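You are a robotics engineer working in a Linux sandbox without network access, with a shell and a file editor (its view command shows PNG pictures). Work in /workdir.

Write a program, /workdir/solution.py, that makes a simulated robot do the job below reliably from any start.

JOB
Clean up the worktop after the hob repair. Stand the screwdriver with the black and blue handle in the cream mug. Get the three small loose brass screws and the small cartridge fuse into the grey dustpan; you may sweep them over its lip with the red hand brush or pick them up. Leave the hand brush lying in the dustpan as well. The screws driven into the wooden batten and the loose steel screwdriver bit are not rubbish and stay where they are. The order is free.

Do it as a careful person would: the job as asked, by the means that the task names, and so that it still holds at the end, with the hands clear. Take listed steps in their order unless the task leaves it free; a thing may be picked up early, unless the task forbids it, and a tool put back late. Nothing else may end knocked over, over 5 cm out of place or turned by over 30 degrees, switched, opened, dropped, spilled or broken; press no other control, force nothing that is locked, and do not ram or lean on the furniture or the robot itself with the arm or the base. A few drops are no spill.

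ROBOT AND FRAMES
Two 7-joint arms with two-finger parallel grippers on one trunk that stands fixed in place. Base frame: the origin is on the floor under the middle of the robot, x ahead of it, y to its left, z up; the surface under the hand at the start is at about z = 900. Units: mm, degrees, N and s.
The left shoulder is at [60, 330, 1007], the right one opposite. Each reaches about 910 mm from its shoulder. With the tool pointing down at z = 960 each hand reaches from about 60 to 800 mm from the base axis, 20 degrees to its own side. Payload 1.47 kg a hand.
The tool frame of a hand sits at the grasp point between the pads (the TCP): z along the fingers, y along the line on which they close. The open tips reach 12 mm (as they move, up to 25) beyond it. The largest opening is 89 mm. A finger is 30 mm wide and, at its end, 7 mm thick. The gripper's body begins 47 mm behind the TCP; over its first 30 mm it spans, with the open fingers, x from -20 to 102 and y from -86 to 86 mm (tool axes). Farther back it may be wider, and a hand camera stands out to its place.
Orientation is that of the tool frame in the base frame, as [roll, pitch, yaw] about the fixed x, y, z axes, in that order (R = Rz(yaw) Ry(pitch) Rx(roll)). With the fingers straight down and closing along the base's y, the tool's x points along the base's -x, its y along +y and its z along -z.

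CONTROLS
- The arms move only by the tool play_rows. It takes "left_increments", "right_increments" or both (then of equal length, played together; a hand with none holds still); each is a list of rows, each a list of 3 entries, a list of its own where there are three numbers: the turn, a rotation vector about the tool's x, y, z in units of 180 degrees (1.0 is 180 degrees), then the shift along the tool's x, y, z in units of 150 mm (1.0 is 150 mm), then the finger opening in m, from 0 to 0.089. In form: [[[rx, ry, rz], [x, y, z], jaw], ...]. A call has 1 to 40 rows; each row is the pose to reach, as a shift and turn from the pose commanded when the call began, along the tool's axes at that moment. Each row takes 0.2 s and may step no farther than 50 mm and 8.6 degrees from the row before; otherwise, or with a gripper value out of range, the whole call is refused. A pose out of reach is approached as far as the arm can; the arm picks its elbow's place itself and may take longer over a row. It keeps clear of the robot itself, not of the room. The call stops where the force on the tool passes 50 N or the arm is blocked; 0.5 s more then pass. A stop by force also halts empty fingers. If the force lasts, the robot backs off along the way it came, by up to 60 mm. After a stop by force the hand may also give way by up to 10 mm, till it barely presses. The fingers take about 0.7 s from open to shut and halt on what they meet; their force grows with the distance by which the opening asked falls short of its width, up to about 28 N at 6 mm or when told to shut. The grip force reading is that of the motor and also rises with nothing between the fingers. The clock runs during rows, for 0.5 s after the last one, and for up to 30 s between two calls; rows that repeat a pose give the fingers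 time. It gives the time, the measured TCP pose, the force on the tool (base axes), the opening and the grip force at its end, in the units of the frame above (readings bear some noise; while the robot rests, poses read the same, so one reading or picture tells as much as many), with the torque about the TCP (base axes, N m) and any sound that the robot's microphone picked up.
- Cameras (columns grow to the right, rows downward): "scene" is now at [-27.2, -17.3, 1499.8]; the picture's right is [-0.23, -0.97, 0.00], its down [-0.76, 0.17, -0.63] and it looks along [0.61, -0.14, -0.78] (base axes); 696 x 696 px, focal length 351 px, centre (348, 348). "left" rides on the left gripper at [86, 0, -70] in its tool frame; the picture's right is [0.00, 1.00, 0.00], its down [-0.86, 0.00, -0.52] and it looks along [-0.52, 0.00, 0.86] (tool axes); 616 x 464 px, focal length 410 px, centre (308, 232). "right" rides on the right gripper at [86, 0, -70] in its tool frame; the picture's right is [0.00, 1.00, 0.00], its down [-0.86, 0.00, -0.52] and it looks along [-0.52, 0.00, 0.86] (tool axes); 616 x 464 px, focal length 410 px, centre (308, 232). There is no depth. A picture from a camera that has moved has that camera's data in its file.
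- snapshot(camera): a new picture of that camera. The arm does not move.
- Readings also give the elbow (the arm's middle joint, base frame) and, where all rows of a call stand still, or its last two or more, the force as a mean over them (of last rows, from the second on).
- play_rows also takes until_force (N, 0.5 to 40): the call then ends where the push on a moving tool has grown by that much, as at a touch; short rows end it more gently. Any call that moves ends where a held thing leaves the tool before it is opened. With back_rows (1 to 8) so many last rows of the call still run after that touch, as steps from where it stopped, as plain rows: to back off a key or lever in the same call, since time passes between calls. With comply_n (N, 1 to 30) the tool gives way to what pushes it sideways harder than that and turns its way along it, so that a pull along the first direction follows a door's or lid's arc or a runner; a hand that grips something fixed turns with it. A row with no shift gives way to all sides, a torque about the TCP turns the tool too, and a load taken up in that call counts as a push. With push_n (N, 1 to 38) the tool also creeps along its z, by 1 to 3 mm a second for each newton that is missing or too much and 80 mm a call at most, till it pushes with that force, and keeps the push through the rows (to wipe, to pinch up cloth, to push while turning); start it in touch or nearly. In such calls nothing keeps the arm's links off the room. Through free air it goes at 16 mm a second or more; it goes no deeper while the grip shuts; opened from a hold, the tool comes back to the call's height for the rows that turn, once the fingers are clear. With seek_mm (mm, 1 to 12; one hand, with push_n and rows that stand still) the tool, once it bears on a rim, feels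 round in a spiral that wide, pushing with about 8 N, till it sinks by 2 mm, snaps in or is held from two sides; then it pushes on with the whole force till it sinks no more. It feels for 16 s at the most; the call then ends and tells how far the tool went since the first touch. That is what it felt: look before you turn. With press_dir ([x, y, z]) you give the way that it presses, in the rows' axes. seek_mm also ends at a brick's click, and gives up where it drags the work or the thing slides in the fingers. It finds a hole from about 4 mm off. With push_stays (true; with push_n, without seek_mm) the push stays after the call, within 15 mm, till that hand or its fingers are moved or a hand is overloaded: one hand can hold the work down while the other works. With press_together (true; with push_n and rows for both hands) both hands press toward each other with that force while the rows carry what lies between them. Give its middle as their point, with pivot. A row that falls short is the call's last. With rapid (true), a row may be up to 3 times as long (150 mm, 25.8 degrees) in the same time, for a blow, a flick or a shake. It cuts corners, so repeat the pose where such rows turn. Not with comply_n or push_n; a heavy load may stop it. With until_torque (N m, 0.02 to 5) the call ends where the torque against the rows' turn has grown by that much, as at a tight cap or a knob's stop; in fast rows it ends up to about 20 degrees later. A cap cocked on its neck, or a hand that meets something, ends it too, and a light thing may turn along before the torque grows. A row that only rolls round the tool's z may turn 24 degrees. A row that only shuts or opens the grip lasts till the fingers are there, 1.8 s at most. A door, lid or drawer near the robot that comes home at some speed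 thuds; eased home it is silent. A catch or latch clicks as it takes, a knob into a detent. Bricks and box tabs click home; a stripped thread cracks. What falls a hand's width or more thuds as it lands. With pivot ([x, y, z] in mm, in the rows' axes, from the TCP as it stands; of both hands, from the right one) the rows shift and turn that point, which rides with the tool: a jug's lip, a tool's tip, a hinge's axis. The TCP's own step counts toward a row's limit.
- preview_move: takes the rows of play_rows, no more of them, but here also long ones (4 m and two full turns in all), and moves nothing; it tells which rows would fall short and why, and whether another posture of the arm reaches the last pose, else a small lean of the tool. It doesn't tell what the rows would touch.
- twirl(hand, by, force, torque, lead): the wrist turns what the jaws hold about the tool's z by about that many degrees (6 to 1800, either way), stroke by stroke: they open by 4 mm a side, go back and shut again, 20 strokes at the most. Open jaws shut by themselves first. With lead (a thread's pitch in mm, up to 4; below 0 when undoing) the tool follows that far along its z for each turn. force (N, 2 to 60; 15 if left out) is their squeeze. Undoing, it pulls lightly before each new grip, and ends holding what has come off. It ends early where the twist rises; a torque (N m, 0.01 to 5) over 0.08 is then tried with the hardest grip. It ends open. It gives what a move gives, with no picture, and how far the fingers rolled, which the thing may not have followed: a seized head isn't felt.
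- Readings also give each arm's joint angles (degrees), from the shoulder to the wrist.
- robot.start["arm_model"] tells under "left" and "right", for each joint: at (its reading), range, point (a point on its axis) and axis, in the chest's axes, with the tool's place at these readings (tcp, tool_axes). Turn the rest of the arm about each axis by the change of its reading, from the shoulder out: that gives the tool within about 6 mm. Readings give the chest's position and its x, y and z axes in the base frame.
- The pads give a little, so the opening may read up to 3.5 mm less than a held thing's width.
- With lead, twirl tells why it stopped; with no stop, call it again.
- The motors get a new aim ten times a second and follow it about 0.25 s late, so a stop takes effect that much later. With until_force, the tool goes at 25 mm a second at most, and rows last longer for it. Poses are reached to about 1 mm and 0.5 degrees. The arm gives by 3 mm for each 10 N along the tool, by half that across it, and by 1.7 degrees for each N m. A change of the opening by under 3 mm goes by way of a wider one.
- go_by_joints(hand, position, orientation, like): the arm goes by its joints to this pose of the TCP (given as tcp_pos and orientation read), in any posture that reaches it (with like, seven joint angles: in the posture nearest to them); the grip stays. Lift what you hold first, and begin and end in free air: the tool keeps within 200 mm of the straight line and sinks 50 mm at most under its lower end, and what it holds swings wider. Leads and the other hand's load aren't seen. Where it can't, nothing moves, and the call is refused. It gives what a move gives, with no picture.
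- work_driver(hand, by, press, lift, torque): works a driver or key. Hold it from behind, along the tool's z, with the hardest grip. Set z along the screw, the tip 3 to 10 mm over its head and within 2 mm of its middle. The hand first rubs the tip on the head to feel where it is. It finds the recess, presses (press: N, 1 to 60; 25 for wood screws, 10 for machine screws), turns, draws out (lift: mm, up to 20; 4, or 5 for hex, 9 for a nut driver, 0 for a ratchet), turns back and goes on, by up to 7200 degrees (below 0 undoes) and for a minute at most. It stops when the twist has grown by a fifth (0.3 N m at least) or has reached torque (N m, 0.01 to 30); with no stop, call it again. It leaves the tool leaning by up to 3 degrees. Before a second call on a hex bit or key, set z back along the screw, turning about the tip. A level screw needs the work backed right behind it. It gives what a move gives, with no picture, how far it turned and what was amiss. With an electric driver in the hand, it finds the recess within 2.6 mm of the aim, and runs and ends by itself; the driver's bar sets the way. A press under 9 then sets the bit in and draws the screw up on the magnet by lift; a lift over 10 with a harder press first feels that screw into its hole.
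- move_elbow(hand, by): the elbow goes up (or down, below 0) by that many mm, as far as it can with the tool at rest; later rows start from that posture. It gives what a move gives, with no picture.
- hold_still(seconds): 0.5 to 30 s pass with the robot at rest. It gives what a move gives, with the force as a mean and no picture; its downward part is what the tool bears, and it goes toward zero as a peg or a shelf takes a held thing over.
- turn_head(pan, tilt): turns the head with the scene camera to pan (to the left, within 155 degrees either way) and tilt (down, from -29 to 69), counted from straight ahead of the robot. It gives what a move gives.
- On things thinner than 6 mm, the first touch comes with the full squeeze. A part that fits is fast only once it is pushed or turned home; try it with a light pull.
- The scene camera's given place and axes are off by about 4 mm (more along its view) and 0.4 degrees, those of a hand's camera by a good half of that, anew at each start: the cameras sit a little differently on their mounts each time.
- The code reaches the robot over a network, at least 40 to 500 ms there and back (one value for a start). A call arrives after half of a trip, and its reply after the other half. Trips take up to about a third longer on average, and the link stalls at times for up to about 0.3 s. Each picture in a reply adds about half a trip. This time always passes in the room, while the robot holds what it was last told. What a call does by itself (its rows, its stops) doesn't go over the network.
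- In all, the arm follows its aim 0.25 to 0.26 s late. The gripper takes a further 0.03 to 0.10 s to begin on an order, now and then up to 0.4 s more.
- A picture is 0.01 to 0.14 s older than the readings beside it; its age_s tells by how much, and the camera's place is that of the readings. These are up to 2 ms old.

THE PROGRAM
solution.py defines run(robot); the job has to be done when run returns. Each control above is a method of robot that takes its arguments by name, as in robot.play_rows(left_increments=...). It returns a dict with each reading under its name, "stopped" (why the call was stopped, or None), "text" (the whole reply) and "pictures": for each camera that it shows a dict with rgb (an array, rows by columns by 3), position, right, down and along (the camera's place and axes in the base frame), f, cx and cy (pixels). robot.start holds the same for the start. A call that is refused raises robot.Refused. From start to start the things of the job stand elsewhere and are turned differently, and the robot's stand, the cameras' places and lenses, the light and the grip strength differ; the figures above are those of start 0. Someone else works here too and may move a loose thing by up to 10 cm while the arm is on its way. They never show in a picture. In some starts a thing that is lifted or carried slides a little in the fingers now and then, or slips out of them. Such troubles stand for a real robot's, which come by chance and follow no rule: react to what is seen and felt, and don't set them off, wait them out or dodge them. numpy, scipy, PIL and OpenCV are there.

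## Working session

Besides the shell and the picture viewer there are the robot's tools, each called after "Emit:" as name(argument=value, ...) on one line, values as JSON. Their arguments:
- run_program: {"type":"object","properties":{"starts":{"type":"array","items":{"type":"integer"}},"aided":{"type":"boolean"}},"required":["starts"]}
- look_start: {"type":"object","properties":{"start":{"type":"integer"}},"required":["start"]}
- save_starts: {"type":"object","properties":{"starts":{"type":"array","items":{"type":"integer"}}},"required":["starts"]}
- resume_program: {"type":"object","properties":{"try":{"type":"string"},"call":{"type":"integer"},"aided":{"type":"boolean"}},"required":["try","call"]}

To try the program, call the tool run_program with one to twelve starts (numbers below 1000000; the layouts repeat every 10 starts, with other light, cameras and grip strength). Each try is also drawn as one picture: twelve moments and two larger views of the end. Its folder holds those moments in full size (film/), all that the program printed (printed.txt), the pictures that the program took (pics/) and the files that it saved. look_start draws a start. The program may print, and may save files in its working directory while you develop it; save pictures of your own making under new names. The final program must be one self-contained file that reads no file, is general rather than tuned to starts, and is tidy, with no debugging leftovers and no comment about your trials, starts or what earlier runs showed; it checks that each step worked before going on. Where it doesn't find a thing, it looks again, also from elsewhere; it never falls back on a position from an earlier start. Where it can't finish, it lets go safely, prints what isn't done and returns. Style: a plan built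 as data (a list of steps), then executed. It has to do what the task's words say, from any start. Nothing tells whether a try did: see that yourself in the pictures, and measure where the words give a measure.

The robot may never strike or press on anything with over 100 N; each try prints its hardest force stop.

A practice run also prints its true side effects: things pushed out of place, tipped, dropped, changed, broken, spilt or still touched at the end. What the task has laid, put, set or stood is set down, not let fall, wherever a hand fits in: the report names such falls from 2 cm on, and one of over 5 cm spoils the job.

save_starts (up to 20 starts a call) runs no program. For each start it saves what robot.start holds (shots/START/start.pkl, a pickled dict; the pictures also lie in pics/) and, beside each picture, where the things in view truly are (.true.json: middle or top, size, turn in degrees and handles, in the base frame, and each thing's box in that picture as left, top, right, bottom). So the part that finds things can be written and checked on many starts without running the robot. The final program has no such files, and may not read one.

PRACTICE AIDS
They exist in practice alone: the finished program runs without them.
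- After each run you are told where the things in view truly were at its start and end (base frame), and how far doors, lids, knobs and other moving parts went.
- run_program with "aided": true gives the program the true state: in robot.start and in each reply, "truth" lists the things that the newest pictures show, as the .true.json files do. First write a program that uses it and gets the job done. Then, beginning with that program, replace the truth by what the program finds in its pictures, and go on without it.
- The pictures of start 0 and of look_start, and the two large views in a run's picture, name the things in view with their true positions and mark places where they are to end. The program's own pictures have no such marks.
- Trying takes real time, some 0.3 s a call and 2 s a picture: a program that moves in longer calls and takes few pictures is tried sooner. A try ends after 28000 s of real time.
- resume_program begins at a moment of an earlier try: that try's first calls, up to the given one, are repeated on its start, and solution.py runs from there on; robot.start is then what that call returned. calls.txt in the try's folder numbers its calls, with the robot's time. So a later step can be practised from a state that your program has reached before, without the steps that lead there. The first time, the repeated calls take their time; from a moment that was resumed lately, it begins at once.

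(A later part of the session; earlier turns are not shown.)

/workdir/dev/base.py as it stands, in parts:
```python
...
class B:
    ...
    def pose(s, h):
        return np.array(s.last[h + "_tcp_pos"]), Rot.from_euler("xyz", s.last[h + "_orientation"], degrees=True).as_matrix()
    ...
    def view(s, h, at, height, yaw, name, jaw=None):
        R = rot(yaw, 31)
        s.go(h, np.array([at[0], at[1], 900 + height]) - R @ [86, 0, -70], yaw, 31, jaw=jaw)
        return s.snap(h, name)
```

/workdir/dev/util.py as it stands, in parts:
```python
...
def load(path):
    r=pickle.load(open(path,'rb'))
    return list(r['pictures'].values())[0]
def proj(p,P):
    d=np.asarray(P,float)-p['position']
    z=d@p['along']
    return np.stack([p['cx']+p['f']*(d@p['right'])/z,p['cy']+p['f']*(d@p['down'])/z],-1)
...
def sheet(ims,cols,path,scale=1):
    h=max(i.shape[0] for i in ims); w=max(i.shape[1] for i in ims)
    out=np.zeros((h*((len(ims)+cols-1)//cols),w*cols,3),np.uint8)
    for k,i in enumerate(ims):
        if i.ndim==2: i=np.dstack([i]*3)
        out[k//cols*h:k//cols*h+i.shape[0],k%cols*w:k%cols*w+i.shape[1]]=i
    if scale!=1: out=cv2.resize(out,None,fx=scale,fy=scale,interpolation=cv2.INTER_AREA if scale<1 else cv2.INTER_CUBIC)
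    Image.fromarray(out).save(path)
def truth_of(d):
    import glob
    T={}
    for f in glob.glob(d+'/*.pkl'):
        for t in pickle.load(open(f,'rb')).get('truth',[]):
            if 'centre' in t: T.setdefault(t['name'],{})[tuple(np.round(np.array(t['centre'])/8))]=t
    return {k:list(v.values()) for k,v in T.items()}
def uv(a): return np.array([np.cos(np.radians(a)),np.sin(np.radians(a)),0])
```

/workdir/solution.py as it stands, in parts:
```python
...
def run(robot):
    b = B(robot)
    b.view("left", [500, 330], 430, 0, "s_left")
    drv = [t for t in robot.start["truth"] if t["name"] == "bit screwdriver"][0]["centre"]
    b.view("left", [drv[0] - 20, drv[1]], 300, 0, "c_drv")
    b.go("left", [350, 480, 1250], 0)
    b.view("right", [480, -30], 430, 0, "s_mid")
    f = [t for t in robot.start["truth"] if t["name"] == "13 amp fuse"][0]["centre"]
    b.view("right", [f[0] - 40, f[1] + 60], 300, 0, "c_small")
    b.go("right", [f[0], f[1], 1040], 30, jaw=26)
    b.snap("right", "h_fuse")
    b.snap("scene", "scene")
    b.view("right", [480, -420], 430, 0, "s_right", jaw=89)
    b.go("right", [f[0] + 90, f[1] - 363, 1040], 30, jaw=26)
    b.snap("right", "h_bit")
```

View /workdir/dev/v.png

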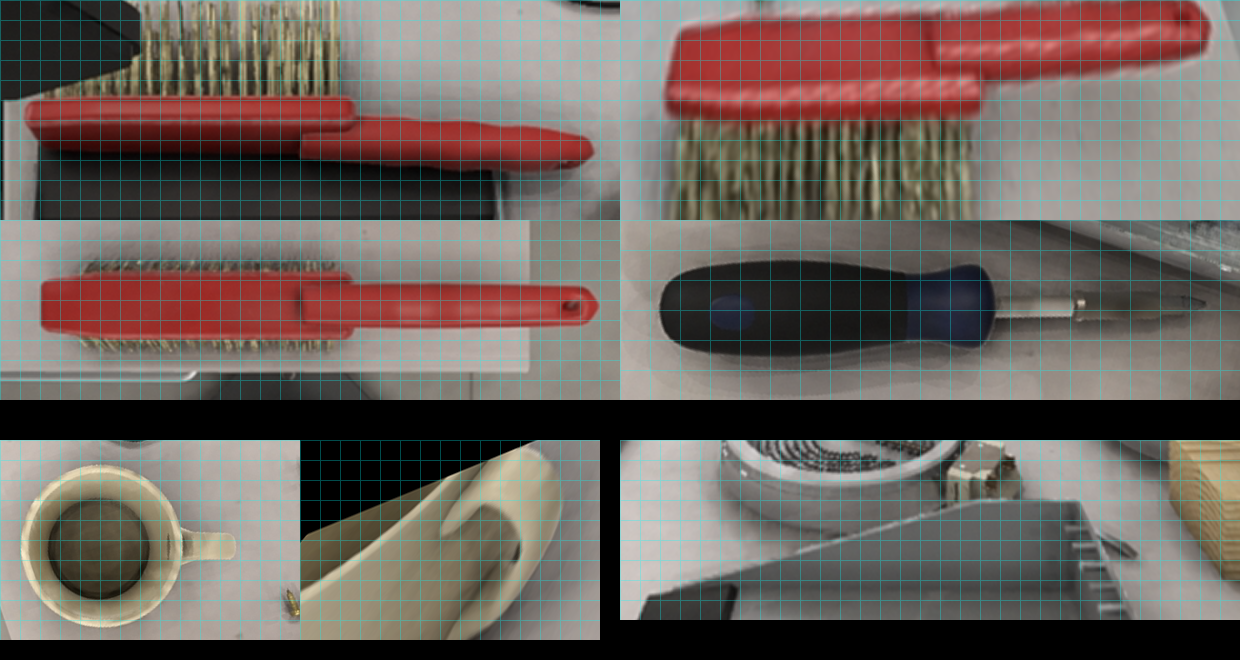

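```bash
cd /workdir && cat > dev/p1_shapes.py <<'E'
"""Clean up the worktop after the hob repair.

The fuse and the brass screws are picked up and set down in the dustpan, the brush is
laid in front of them, and the screwdriver is stood in the mug, tip down.  Things are
found by matching their outlines and colours in the pictures, and every move near them
is checked against a height map of what has been seen.  Units: mm, degrees, N.
"""
from collections import namedtuple
from itertools import combinations, product

import cv2
import numpy as np
from scipy.optimize import minimize
from scipy.spatial.transform import Rotation

TOP = 900.0                          # height of the worktop
UP = np.array([0.0, 0.0, 1.0])
RUBBISH = {"fuse": 1, "screw": 3}    # how many of each kind belong in the dustpan


class Setback(Exception):
    """A step did not go as expected and has to be begun again."""


# ---------------------------------------------------------------- geometry

def wrap(angle):
    return (angle + 180.0) % 360.0 - 180.0


def heading(vector):
    return np.degrees(np.arctan2(vector[1], vector[0]))


def toward(angle):
    return np.array([np.cos(np.radians(angle)), np.sin(np.radians(angle)), 0.0])


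def gap(a, b):
    """Distance between two places, seen from above."""
    return float(np.hypot(a[0] - b[0], a[1] - b[1]))


def ramp(value, low, high):
    return np.clip((value - low) / (high - low), 0.0, 1.0)


def frame(x, y, z, yaw=0.0, pitch=0.0, roll=0.0):
    matrix = np.eye(4)
    matrix[:3, :3] = Rotation.from_euler("xyz", [roll, pitch, yaw], degrees=True).as_matrix()
    matrix[:3, 3] = x, y, z
    return matrix


def tool_frame(pose):
    """A hand pose is (x, y, z, yaw, lean).  The camera is on the side that yaw names;
    with a positive lean the fingers point down and toward that side."""
    return frame(*pose[:4], pitch=-pose[4], roll=180.0)


def apply(matrix, points):
    return np.asarray(points, float) @ matrix[:3, :3].T + matrix[:3, 3]


def pose_with(point, place, yaw, lean=0.0):
    """The hand pose that brings a point given in the tool frame to a place."""
    return np.array([*(place - apply(tool_frame((0, 0, 0, yaw, lean)), point)), yaw, lean])


def raised(pose, z):
    return np.array([pose[0], pose[1], z, pose[3], pose[4]])


def drawn_back(pose, distance):
    return pose_with((0, 0, distance), pose[:3], pose[3], pose[4])


# ---------------------------------------------------------------- shapes
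# A shape is a list of convex parts, each a colour (or None) and its corner points.

def box(xs, ys, zs):
    return np.array(list(product(xs, ys, zs)), float)


def rod(*rings):
    """A round part along x, given as (x, radius) pairs."""
    return np.array([np.roll(radius * toward(angle), 1) + (x, 0, 0)
                     for x, radius in rings for angle in range(0, 360, 30)])


def drum(*rings):
    """A round part along z, given as (z, radius) pairs."""
    return np.array([radius * toward(angle) + z * UP
                     for z, radius in rings for angle in range(0, 360, 15)])


def joined(*parts):
    return np.vstack(parts)


def outline_points(shape, spacing=5.0):
    """Points along all edges and diagonals of a shape, for checking clearance."""
    points = [np.linspace(a, b, int(np.linalg.norm(a - b) / spacing) + 2)
              for _, corners in shape for a, b in combinations(corners, 2)]
    points = np.vstack(points)
    return points[np.unique(np.round(points / spacing), axis=0, return_index=True)[1]]


# Mug: origin under its middle, x toward the handle.
MUG_RIM, MUG_FLOOR, MUG_BORE = 95.0, 7.0, 35.0
MUG = [("cream", drum((0, 32), (12, 38), (MUG_RIM, 39.5))),
       ("cream", joined(box((36, 62), (-6, 6), (72, 86)), box((76,), (-6, 6), (52, 72))))]

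# Brush: origin under its middle at the bristle tips, x toward the head.
BRUSH_GRIP = np.array([42.0, 0.0, 53.0])
BRUSH = [("red", joined(box((-20, 116), (-18, 18), (44, 62)), box((142,), (-13, 13), (45, 61)))),
         ("red", joined(box((5,), (-10, 10), (52, 68)), box((-90, -134), (-10, 10), (58, 77)),
                        box((-142,), (-2, 2), (66, 72)))),
         (None, joined(box((-14, 132), (-23, 23), (0,)), box((-12, 130), (-15, 15), (43,))))]

# Screwdriver: origin at the tip of its bit, x from the handle toward the tip.
DRIVER_RADIUS, DRIVER_GRIP = 16.0, np.array([-135.0, 0.0, 0.0])
DRIVER = [("black", rod((-182, 6), (-176, 12), (-160, 15), (-137, 16), (-100, 12))),
          ("blue", rod((-100, 12), (-77, 13.5), (-71, 9))),
          (None, rod((-71, 4), (-16, 5), (0, 2)))]

# Dustpan: origin under the middle of the lip's edge, x into the pan.
PAN_LIP, PAN_BACK, PAN_SIDE, PAN_FLOOR = 44.0, 210.0, 119.0, 3.0
PAN = [("dark", box((0, PAN_LIP), (-121, 121), (2,))),
       ("grey", box((PAN_LIP + 6, 190), (-100, 100), (PAN_FLOOR,)))]
PAN_WALLS = [(None, box((x, x + 21), (side * PAN_SIDE, side * 123), (0, min(52, 10 + 0.3 * x))))
             for x in range(4, 200, 21) for side in (-1, 1)]
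PAN_WALLS += [(None, box((PAN_BACK - 10, 216), (-123, 123), (0, 52))),
              (None, box((PAN_BACK, 343), (-12, 12), (0, 64)))]

SHAPES = {"mug": MUG, "brush": BRUSH, "screwdriver": DRIVER, "dustpan": PAN}
CAMERA = np.array([86.0, 0.0, -70.0])   # in the tool frame
CAMERA_LEAN = 31.0                      # with this lean the hand camera looks straight down


def tip_reach(jaw):
    """How far the finger tips lie beyond the TCP; they swing on 55 mm links."""
    return float(np.sqrt(55.0 ** 2 - (jaw / 2 - 9.0) ** 2)) - 30.0


def finger_shape(jaw):
    tip, pad = tip_reach(jaw), jaw / 2
    knuckle = box((-8, 8), (np.interp(jaw, (0, 28, 55, 89), (56, 66, 77, 87)),),
                  (np.interp(jaw, (0, 28, 55, 89), (-42, -46, -54, -72)),))
    parts = [box((-15, 15), (pad, pad + 7), (tip - 13, tip)),
             box((-15, 15), (pad, pad + 15), (tip - 52, tip - 13)),
             joined(box((-15, 15), (pad + 2, pad + 16), (tip - 47,)), knuckle,
                    box((-8, 8), (10, 54), (-75,)))]
    return [(None, part * (1, side, 1)) for part in parts for side in (-1, 1)]


def hand_shape(jaw):
    return finger_shape(jaw) + [
        (None, joined(box((-22, 22), (-50, 50), (-47,)), box((-36, 36), (-42, 42), (-157,)))),
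        (None, box((-56, -30), (-18, 18), (-120, -82))),
        (None, box((72, 110), (-16, 16), (-100, -62)))]

E
cat > dev/p2_vision.py <<'E'

# ---------------------------------------------------------------- vision

Fit = namedtuple("Fit", "frame score seen")     # seen: the share of it that is in view
Scrap = namedtuple("Scrap", "kind place yaw")   # a loose screw or the fuse


def white_of(rgb):
    """The colour of the bright, plain surfaces that fill most of a picture."""
    pixels = rgb[::4, ::4].reshape(-1, 3) + 1.0
    light = pixels.mean(axis=1)
    low, level, high = np.percentile(light, (50, 80, 98))
    bright = (light >= low) & (light <= high)
    return level * np.median(pixels[bright] / light[bright, None], axis=0)


class View:
    """A picture with its colours sorted into classes and the robot blanked out."""

    def __init__(self, picture, white):
        self.eye = np.array(picture["position"], float)
        self.axes = np.array([picture[axis] for axis in ("right", "down", "along")], float)
        self.focal = picture["f"]
        self.centre = np.array([picture["cx"], picture["cy"]]) - 0.5
        self.rgb = cv2.GaussianBlur((picture["rgb"] / white).astype(np.float32), (0, 0), 0.8)
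        self.free = np.ones(self.rgb.shape[:2], np.uint8)
        r, g, b = cv2.split(self.rgb + 0.02)
        light, red, yellow = (r + g + b) / 3, np.log(r / g), np.log((r + g) / (2 * b))
        dark, blue = ramp(light, 0.52, 0.40), ramp(yellow, -0.12, -0.22)
        tinted = ramp(red, 0.25, 0.45)
        self.colours = {
            "red": tinted * ramp(red - yellow, 0.0, 0.1),
            "cream": ramp(yellow, 0.06, 0.12) * ramp(red, 0.2, 0.13) * ramp(light, 0.12, 0.2),
            "blue": blue * ramp(light, 0.8, 0.6),
            "black": ramp(light, 0.45, 0.32) * (1 - blue) * (1 - tinted),
            "dark": dark * (1 - tinted) * ramp(yellow, 0.2, 0.1),
            "grey": ramp(light, 1.15, 0.55) * ramp(light, 0.25, 0.4)}

    def project(self, points):
        """Pixels and depths of points given in the base frame."""
        local = (np.asarray(points, float) - self.eye) @ self.axes.T
        depth = np.maximum(local[..., 2], 5.0)
        return self.centre + self.focal * local[..., :2] / depth[..., None], local[..., 2]

    def on_level(self, pixels, z):
        """Where the rays through these pixels meet the level z."""
        flat = (np.asarray(pixels, float) - self.centre) / self.focal
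        rays = flat @ self.axes[:2] + self.axes[2]
        return self.eye + rays * ((z - self.eye[2]) / np.minimum(rays[..., 2:], -0.05))

    def cover(self, mask, shape, matrix, margin):
        """Clear a shape's outline, widened by margin pixels, from a mask."""
        for _, corners in shape:
            pixels, depth = self.project(apply(matrix, corners))
            if depth.min() > 5:
                hull = cv2.convexHull(np.round(pixels).astype(np.int32))
                cv2.fillConvexPoly(mask, hull, 0)
                cv2.polylines(mask, [hull], True, 0, 2 * margin)

    def match(self, shape, matrix):
        """How well a shape in this pose covers the patches of its colours, and no more."""
        parts = [(colour, *self.project(apply(matrix, corners))) for colour, corners in shape]
        depth = np.concatenate([part[2] for part in parts])
        pixels = np.vstack([part[1] for part in parts if part[0]])
        rim = int(7 * self.focal / max(depth.mean(), 60)) + 2
        low = np.maximum(pixels.min(axis=0) - rim, -300).astype(int)
        high = np.minimum(pixels.max(axis=0) + rim, 1000).astype(int)
        start, end = np.maximum(low, 0), np.minimum(high, self.free.shape[::-1])
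        if depth.min() < 20 or (end - start).min() < 2:
            return Fit(matrix, 0.0, 0.0)
        names = list(dict.fromkeys(colour for colour, _ in shape))
        labels = np.zeros((high - low)[::-1], np.uint8)
        for colour, corners, _ in sorted(parts, key=lambda p: (p[0] is not None, -p[2].mean())):
            hull = cv2.convexHull(np.round((corners - low) * 16).astype(np.int32))
            cv2.fillConvexPoly(labels, hull, names.index(colour) + 1, shift=4)
        whole = np.count_nonzero(labels == 1)
        labels = labels[start[1] - low[1]:end[1] - low[1], start[0] - low[0]:end[0] - low[0]]
        window = np.s_[start[1]:end[1], start[0]:end[0]]
        free, shares = self.free[window], []
        for label, colour in enumerate(names, 1):
            if colour:
                inside = (labels == label).astype(np.uint8)
                near = cv2.dilate(inside, np.ones((2 * rim + 1,) * 2, np.uint8)) - inside
                patch = self.colours[colour][window]
                area, hit = masked_sum(patch, inside & free)
                spill = masked_sum(patch, near & free)[1] if colour != "grey" else 0.0
                shares.append((hit / (area + spill + 1), area))
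        score = np.prod([share + 0.01 for share, _ in shares]) ** (1 / len(shares))
        return Fit(matrix, float(score), shares[0][1] / max(whole, 1))

    def patches(self, colour, z, least, most):
        """Middle and direction of each solid patch of a colour, taken to lie at level z."""
        mask = (self.colours[colour] > 0.5).astype(np.uint8) & self.free
        scale = gap((0, 0), (self.eye[2] - z, gap(self.eye, self.on_level(self.centre, z))))
        size = max(int(9 * self.focal / scale) | 1, 3)
        mask = cv2.morphologyEx(mask, cv2.MORPH_OPEN, np.ones((size, size), np.uint8))
        for contour in cv2.findContours(mask, cv2.RETR_EXTERNAL, cv2.CHAIN_APPROX_SIMPLE)[0]:
            outline = self.on_level(contour[:, 0], z)[:, :2].astype(np.float32)
            if least < cv2.contourArea(outline) < most:
                middle, (long, wide), angle = cv2.minAreaRect(outline)
                yield np.array([*middle, z]), angle + (90 if wide > long else 0)

    def from_above(self, image, origin, cells, cell):
        """An image of this view redrawn on a level grid whose rows run along x."""
        x, y = np.meshgrid(*(cell * np.arange(n, dtype=np.float32) for n in cells), indexing="ij")
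        pixels, _ = self.project(np.dstack([x, y, np.zeros_like(x)]) + origin)
        return cv2.remap(image, pixels.astype(np.float32), None, cv2.INTER_LINEAR)


def masked_sum(image, mask):
    count = cv2.countNonZero(mask)
    return count, count * cv2.mean(image, mask)[0]


def slide(matrix, step, pivot=(0, 0, 0)):
    """A pose shifted on the worktop and turned about a point of the thing."""
    x, y, _ = apply(matrix, pivot)
    return frame(x + step[0], y + step[1], 0, step[2]) @ frame(-x, -y, 0) @ matrix


def refine(views, shape, pose_of, steps):
    """The best match of a shape over some parameters, of which pose_of makes a pose."""
    def match(values):
        fits = [view.match(shape, pose_of(values)) for view in views]
        return Fit(fits[0].frame, *np.mean([fit[1:] for fit in fits], axis=0))

    def cost(values):
        fit = match(values)
        return -fit.score * min(1.0, 0.8 + fit.seen / 2.5) * min(1.0, fit.seen * 4)

    simplex = np.vstack([np.zeros(len(steps)), np.diag(steps)]) - np.array(steps) / 4
    options = {"initial_simplex": simplex, "xatol": 0.3, "fatol": 0.002, "maxfev": 150}
    return match(minimize(cost, simplex[0], method="Nelder-Mead", options=options).x)


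def refit(view, name, matrix):
    """Match a thing anew, starting from a pose and keeping to the way it rests."""
    shape = SHAPES[name]
    if name == "screwdriver" and stands(matrix):
        return refine([view], shape, lambda v: frame(*matrix[:3, 3] + (v[0], v[1], 0), 0, v[2], v[3])
                      @ frame(*-matrix[:3, 3]) @ matrix, (5, 5, 4, 4))
    pivot = shape[0][1].mean(axis=0)
    return refine([view], shape, lambda v: slide(matrix, v, pivot), (8, 8, 25 if name == "mug" else 5))


def stands(screwdriver):
    return screwdriver[2, 0] < -0.6


def guesses(view, name, mug):
    """Groups of rough poses in which a thing could explain a patch of its colour."""
    def laid(point, place, yaw, z=TOP, roll=0.0):
        x, y, _ = place - apply(frame(0, 0, 0, yaw, 0, roll), point)
        return frame(x, y, z, yaw, 0, roll)

    if name == "mug":
        for place, _ in view.patches("cream", TOP + 60, 2500, 25000):
            yield [laid((back, 0, 0), place, yaw) for yaw in range(0, 360, 30) for back in (0, 15)]
    elif name == "dustpan":
        for place, yaw in view.patches("dark", TOP + 2, 2500, 22000):
            yield [laid((PAN_LIP / 2, along, 0), place, yaw + turn)
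                   for turn in (90, -90) for along in (0, 35, -35, 70, -70)]
    elif name == "screwdriver":
        for place, yaw in view.patches("dark", TOP + 15, 1200, 6000):
            yield [laid((along, 0, 0), place, yaw + turn, TOP + 14)
                   for turn in (0, 180) for along in (-126, -140, -112)]
        if mug is not None:
            yield [frame(*mug[:3, 3] + MUG_FLOOR * UP + off * toward(yaw), yaw, 90 - lean)
                   for yaw in range(0, 360, 20) for off, lean in ((22, 27), (5, 18))]
    else:
        for roll, z in ((0, TOP), (90, TOP + 19), (-90, TOP + 19)):
            for place, yaw in view.patches("red", z + (0 if roll else 60), 1200, 20000):
                yield [laid((along, 0, 60), place, yaw + turn, z, roll)
                       for turn in (0, 180) for along in (0, 35, -35, 70, -70)]


def search(view, name, mug):
    """The best match of a thing anywhere in a view."""
    fits = [Fit(None, 0.0, 0.0)]
    for group in guesses(view, name, mug):
        rough = max((view.match(SHAPES[name], matrix) for matrix in group),
                    key=lambda fit: fit.score * min(1.0, 0.5 + fit.seen))
        if rough.score > 0.3:
            fits.append(refit(view, name, rough.frame))
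    return max(fits, key=lambda fit: fit.score * min(1.0, 0.6 + fit.seen))


def find_scraps(view, free, cell=0.7):
    """Screws and the fuse: small warm specks on a plain ground.  Brass is yellow; the fuse
    is paler, with brown rings; steel has no tint at all."""
    reach = min(0.9 * (view.eye[2] - TOP), 380.0)
    middle = view.on_level(view.centre, TOP + 4)
    origin, cells = middle - (reach, reach, 0), (int(2 * reach / cell),) * 2
    image = view.from_above(view.rgb, origin, cells, cell)
    shown = view.from_above(free, origin, cells, cell)
    ground = cv2.medianBlur(np.uint8(np.clip(image * 160, 0, 255)), int(35 / cell) | 1) / np.float32(160)
    r, g, b = cv2.split(image / (ground + 0.01))
    warm = cv2.GaussianBlur(r - b, (0, 0), 1.5 / cell) * shown
    count, labels, stats, centres = cv2.connectedComponentsWithStats(np.uint8(warm > 0.045))
    span = int(26 / cell)
    offsets = cell * np.dstack(np.mgrid[-span:span + 1, -span:span + 1])
    radius = np.linalg.norm(offsets, axis=2)
    scraps = []
    for label in range(1, count):
        column, row = np.round(centres[label]).astype(int)
        window = np.s_[row - span:row + span + 1, column - span:column + span + 1]
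        if not 25 < stats[label, cv2.CC_STAT_AREA] * cell ** 2 < 420 or labels[window].shape != radius.shape:
            continue
        speck = labels[window] == label
        ring = (radius > 17) & (radius < 26) & (shown[window] > 0)
        if radius[speck].max() > 17 or not shown[window][radius < 9].all() or ring.mean() < 0.1:
            continue
        around = image[window][ring] + 0.02
        tint = np.abs(np.log(around[:, 0] / around[:, 2]))
        plain = np.mean((tint < 0.12) & (np.abs(g[window][ring] - 1) < 0.15))
        warmth = (r - b)[window][speck].sum() * cell ** 2
        redness = (r - g)[window][speck].sum() * cell ** 2 / warmth
        weights = np.maximum((r - b)[window][speck], 0)
        spread, axes = np.linalg.eigh(np.cov(offsets[speck].T, aweights=weights))
        place = origin + (*(cell * np.array([row, column]) + np.average(offsets[speck], 0, weights)), 0)
        scraps.append((place, heading(axes[:, 1]), plain, warmth, redness, np.sqrt(spread), warm[window][speck].max(), speck.sum() * cell ** 2))
    return scraps

E
cat > dev/t_vis.py <<'E'
import sys,glob,time,json; sys.path.insert(0,'dev')
from util import load,truth_of,uv,sheet,pickle
exec(open('dev/p1_shapes.py').read()+open('dev/p2_vision.py').read())
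np.set_printoptions(precision=1,suppress=True,linewidth=200)
def mkview(p,white,jaw):
    v=View(p,white)
    if jaw:
        Rc=np.array([[0,1,0],[-.8569,0,-.5154],[-.5154,0,.8569]])
        R=v.axes.T@Rc; T=np.eye(4); T[:3,:3]=R; T[:3,3]=v.eye-R@CAMERA
        v.cover(v.free,finger_shape(jaw),T,10)
    return v
def true_frames(T):
    o={}
    b=T['hand brush'][0]; o['brush']=frame(*b['centre'][:2],TOP,b['yaw'])
    m=T['mug'][0]; o['mug']=frame(*(np.array(m['centre'])-18.5*uv(m['yaw']))[:2],TOP,m['yaw'])
    p=T['dustpan'][0]; o['dustpan']=frame(*(np.array(p['centre'])+171.5*uv(p['yaw']))[:2],TOP,p['yaw']+180)
    d=T['bit screwdriver'][0]; o['screwdriver']=frame(*(np.array(d['centre'])+99*uv(d['yaw']-90))[:2],TOP+14,d['yaw']-90)
    return o
def dataset():
    for s in [1,2,3,4,5,6,7,8,9,10,11,13]:
        d=f'runs/005_start{s}'; T=truth_of(d); F=true_frames(T)
        W={'l':white_of(load(d+'/s_left.pkl')['rgb']),'r':white_of(load(d+'/s_mid.pkl')['rgb']),'s':white_of(load(d+'/scene.pkl')['rgb'])}
        for n,c,jaw in [('s_left','l',89),('c_drv','l',89),('s_mid','r',89),('c_small','r',89),('h_fuse','r',26),('s_right','r',89),('h_bit','r',26),('scene','s',0)]:
            yield s,n,mkview(load(f'{d}/{n}.pkl'),W[c],jaw),T,F
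if __name__=='__main__':
    res={}; t0=time.time(); nv=0
    for s,n,v,T,F in dataset():
        nv+=1
        for name in SHAPES:
            f=search(v,name,F['mug'])
            tr=v.match(SHAPES[name],F[name])
            if f.frame is None: e=None
            else:
                piv=SHAPES[name][0][1].mean(0)
                e=(*(np.linalg.inv(F[name])@f.frame@np.append(piv,1))[:3]-piv,wrap(heading(f.frame[:3,0])-heading(F[name][:3,0])))
            res.setdefault((name,n),[]).append((s,f.score,f.seen,e,tr.seen))
    print('per view',(time.time()-t0)/nv)
    for k,rs in sorted(res.items()):
        good=[r for r in rs if r[3] is not None and np.linalg.norm(r[3][:3])<20]
        bad=[r for r in rs if r not in good]
        o=f'{k} '
        if good:
            E=np.array([r[3] for r in good])
            o+=f'good {len(good)} score {min(r[1] for r in good):.2f}-{max(r[1] for r in good):.2f} seen>{min(r[2] for r in good):.2f} mean {E.mean(0)} max {np.abs(E).max(0)}'
        b=[(r[0],round(float(r[1]),2),round(float(r[2]),2),round(r[4],2)) for r in bad if r[1]>.55 or r[4]>.5]
        if good or b: print(o,'BAD',b)
E
python3 dev/t_vis.py
```

```text
per view 0.8393058329820633
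('brush', 'c_drv')  BAD [(1, 0.84, 0.25, 0.0), (2, 0.82, 0.25, 0.0), (3, 0.82, 0.25, 0.0), (4, 0.87, 0.25, 0.0), (5, 0.84, 0.25, 0.0), (6, 0.84, 0.25, 0.0), (7, 0.87, 0.25, 0.0), (8, 0.88, 0.25, 0.0), (9, 0.86, 0.25, 0.0), (10, 0.81, 0.25, 0.0), (11, 0.84, 0.25, 0.0), (13, 0.8, 0.26, 0.0)]
('brush', 'c_small') good 4 score 0.87-0.98 seen>0.50 mean [0.6 3.  0.  0.7] max [ 6.3 10.2  0.   2.1] BAD [(1, 0.96, 0.32, np.float64(0.26)), (3, 0.99, 0.5, np.float64(0.36)), (4, 0.97, 0.5, np.float64(0.38)), (5, 0.9, 0.37, np.float64(0.3)), (7, 0.9, 0.53, np.float64(0.43)), (10, 0.96, 0.5, np.float64(0.32)), (11, 0.96, 0.33, np.float64(0.26)), (13, 0.94, 0.49, np.float64(0.36))]
('brush', 'h_fuse')  BAD [(2, 0.88, 0.4, np.float64(0.31)), (3, 0.89, 0.23, np.float64(0.25)), (4, 0.7, 0.34, np.float64(0.25)), (6, 0.85, 0.42, np.float64(0.35)), (7, 0.88, 0.49, np.float64(0.28)), (8, 0.91, 0.4, np.float64(0.34)), (9, 0.91, 0.39, np.float64(0.29)), (10, 0.89, 0.25, np.float64(0.26)), (13, 0.7, 0.36, np.float64(0.25))]
('brush', 's_left')  BAD [(1, 0.57, 0.28, np.float64(0.07)), (2, 0.58, 0.38, np.float64(0.0)), (3, 0.85, 0.25, np.float64(0.2)), (6, 0.6, 0.28, np.float64(0.0)), (7, 0.57, 0.27, np.float64(0.0)), (10, 0.58, 0.26, np.float64(0.01)), (13, 0.84, 0.25, np.float64(0.21))]
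('brush', 's_mid') good 12 score 0.84-0.92 seen>0.58 mean [-0.3  1.  -0.   0.3] max [5.  6.3 0.  1.4] BAD []
('brush', 'scene')  BAD [(1, 0.9, 1.0, np.float64(1.0)), (2, 0.9, 1.0, np.float64(1.0)), (3, 0.86, 1.0, np.float64(1.0)), (4, 0.91, 1.0, np.float64(1.0)), (5, 0.86, 1.0, np.float64(1.0)), (6, 0.9, 1.0, np.float64(1.0)), (7, 0.89, 1.0, np.float64(1.0)), (8, 0.88, 1.0, np.float64(1.0)), (9, 0.88, 1.0, np.float64(1.0)), (10, 0.9, 1.0, np.float64(1.0)), (11, 0.9, 1.0, np.float64(1.0)), (13, 0.89, 1.0, np.float64(1.0))]
('dustpan', 'c_drv')  BAD [(1, 0.81, 0.27, 0.0), (2, 0.61, 0.85, 0.0), (4, 0.64, 0.26, 0.0), (5, 0.67, 0.49, 0.0), (6, 0.62, 0.48, 0.0), (7, 0.59, 0.85, 0.0), (9, 0.61, 0.85, 0.0), (11, 0.74, 0.32, 0.0), (13, 0.59, 0.87, 0.0)]
('dustpan', 'c_small') good 2 score 0.48-0.88 seen>0.71 mean [  0.8  -4.9   0.  -91. ] max [  4.1  10.8   0.  179.8] BAD [(1, 0.37, 0.5, np.float64(0.74)), (2, 0.8, 0.26, np.float64(0.74)), (3, 0.42, 0.5, np.float64(0.76)), (4, 0.7, 0.56, np.float64(0.77)), (5, 0.35, 0.5, np.float64(0.76)), (7, 0.64, 0.49, np.float64(0.75)), (8, 0.66, 0.5, np.float64(0.74)), (9, 0.7, 0.44, np.float64(0.76)), (11, 0.59, 0.6, np.float64(0.75)), (13, 0.63, 0.57, np.float64(0.75))]
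('dustpan', 'h_bit')  BAD [(1, 0.88, 0.5, np.float64(0.0)), (2, 0.86, 0.58, np.float64(0.0)), (3, 0.85, 0.5, np.float64(0.0)), (4, 0.87, 0.54, np.float64(0.0)), (5, 0.82, 0.5, np.float64(0.0)), (6, 0.87, 0.62, np.float64(0.0)), (8, 0.86, 0.53, np.float64(0.0)), (9, 0.84, 0.49, np.float64(0.0)), (10, 0.83, 0.49, np.float64(0.0)), (11, 0.84, 0.57, np.float64(0.0)), (13, 0.86, 0.6, np.float64(0.0))]
('dustpan', 'h_fuse') good 10 score 0.76-0.89 seen>0.63 mean [ 2.6 -2.2 -0.   0.8] max [ 4.8 12.7  0.   1.4] BAD [(8, 0.83, 0.55, np.float64(0.65)), (9, 0.85, 0.49, np.float64(0.65))]
('dustpan', 's_left')  BAD [(1, 0.71, 0.79, 0.0), (2, 0.73, 0.59, 0.0), (3, 0.65, 0.49, 0.0), (4, 0.67, 0.79, 0.0), (5, 0.71, 1.0, 0.0), (6, 0.73, 0.56, 0.0), (7, 0.72, 0.78, 0.0), (8, 0.71, 0.79, 0.0), (9, 0.68, 0.61, 0.0), (10, 0.72, 0.81, 0.0), (11, 0.72, 0.39, 0.0), (13, 0.69, 0.6, 0.0)]
('dustpan', 's_mid') good 7 score 0.90-0.93 seen>0.41 mean [ 3.7 -4.2 -0.   0.3] max [ 6.9 16.6  0.   1. ] BAD [(5, 0.86, 0.51, np.float64(1.0)), (6, 0.85, 0.5, np.float64(0.9)), (8, 0.9, 0.6, np.float64(0.76)), (11, 0.89, 0.59, np.float64(0.75)), (13, 0.92, 0.61, np.float64(0.81))]
('dustpan', 's_right') good 10 score 0.76-0.95 seen>0.42 mean [ 1.2 -1.  -0.  -0.1] max [5.5 4.9 0.  0.3] BAD [(1, 0.89, 0.63, np.float64(0.97)), (10, 0.84, 0.58, np.float64(0.92))]
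('dustpan', 'scene') good 5 score 0.91-0.95 seen>1.00 mean [3.1 3.9 0.  0. ] max [8.7 7.6 0.  0.6] BAD [(1, 0.73, 1.0, np.float64(1.0)), (2, 0.67, 1.0, np.float64(1.0)), (4, 0.72, 1.0, np.float64(1.0)), (6, 0.73, 1.0, np.float64(1.0)), (9, 0.79, 1.0, np.float64(1.0)), (10, 0.72, 1.0, np.float64(1.0)), (11, 0.71, 1.0, np.float64(1.0))]
('mug', 'c_drv') good 1 score 0.99-0.99 seen>0.31 mean [  3.   -5.4   0.  -72.5] max [ 3.   5.4  0.  72.5] BAD []
('mug', 'c_small') good 7 score 0.82-0.98 seen>0.31 mean [ 1.8 -0.1 -0.  29.2] max [  6.3   4.4   0.  147.9] BAD []
('mug', 'h_bit')  BAD [(3, 0.7, 0.88, 0.0), (4, 0.73, 0.93, 0.0)]
('mug', 's_left') good 12 score 0.90-0.96 seen>0.46 mean [  1.5   0.8  -0.  -40.7] max [  6.4   5.    0.  176.2] BAD []
('mug', 's_mid') good 12 score 0.90-0.97 seen>0.74 mean [  1.    1.    0.  -38.4] max [  4.7   5.2   0.  160.2] BAD []
('mug', 's_right')  BAD [(1, 0.68, 0.99, 0.0), (2, 0.66, 1.0, 0.0), (3, 0.78, 0.85, 0.0), (4, 0.71, 1.0, 0.0), (5, 0.77, 0.9, 0.0), (6, 0.75, 0.97, 0.0), (7, 0.69, 1.0, 0.0), (8, 0.72, 1.0, 0.0), (9, 0.8, 0.76, 0.0), (10, 0.68, 0.98, 0.0), (11, 0.71, 1.0, 0.0), (13, 0.74, 0.82, 0.0)]
('mug', 'scene') good 12 score 0.87-0.95 seen>1.00 mean [  1.3   0.8  -0.  -14.4] max [ 12.1   5.7   0.  173.7] BAD []
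('screwdriver', 'c_drv') good 12 score 0.67-0.89 seen>1.00 mean [-1.4 -1.1 -0.   0.8] max [4.7 4.6 0.  1.5] BAD []
('screwdriver', 's_left') good 12 score 0.62-0.85 seen>1.00 mean [-0.1 -1.  -0.   0.9] max [4.9 5.9 0.  2.1] BAD []
('screwdriver', 's_mid') good 2 score 0.82-0.82 seen>1.00 mean [-2.1  1.7  0.   1.3] max [6.5 1.7 0.  1.5] BAD []
('screwdriver', 'scene') good 2 score 0.67-0.76 seen>1.00 mean [-3.8 -4.8  0.   2.1] max [5.4 5.7 0.  2.5] BAD [(2, 0.0, 0.0, np.float64(1.0)), (3, 0.0, 0.0, np.float64(1.0)), (4, 0.0, 0.0, np.float64(1.0)), (5, 0.0, 0.0, np.float64(1.0)), (6, 0.0, 0.0, np.float64(1.0)), (7, 0.0, 0.0, np.float64(1.0)), (8, 0.0, 0.0, np.float64(1.0)), (10, 0.0, 0.0, np.float64(1.0)), (11, 0.0, 0.0, np.float64(1.0)), (13, 0.49, 1.0, np.float64(1.0))]
```

```bash
cd /workdir && cat > dev/t_show.py <<'E'
exec(open('dev/t_vis.py').read().split("if __name__")[0])
def show(v,fits=(),scale=1):
    im=np.uint8(np.clip(v.rgb*150,0,255)).copy()
    c=v.colours
    m=np.dstack([c['red']*255+c['cream']*220+c['dark']*90,c['cream']*220+c['dark']*90+c['black']*100,c['blue']*255+c['grey']*70])*v.free[...,None]
    m=np.uint8(np.clip(m,0,255))
    for name,M in fits:
        if M is None: continue
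        for col,pts in SHAPES[name]:
            h=cv2.convexHull(np.round(v.project(apply(M,pts))[0]).astype(np.int32))
            cv2.polylines(im,[h],True,(0,255,0),1)
    return np.hstack([im,m])
E
python3 - <<'E'
exec(open('dev/t_show.py').read())
ims=[]
for s,n,v,T,F in dataset():
    if (s,n) in [(1,'s_right'),(13,'s_mid'),(5,'s_left'),(1,'scene')]:
        a=show(v,[(k,search(v,k,F['mug']).frame) for k in SHAPES])
        if n=='scene': a=cv2.resize(np.hstack([a[150:420,130:600],a[150:420,826:1296]]),(1232,354))
        ims.append(a)
sheet(ims,1,'dev/v.png',.7)
E
```

```text
(no output)
```

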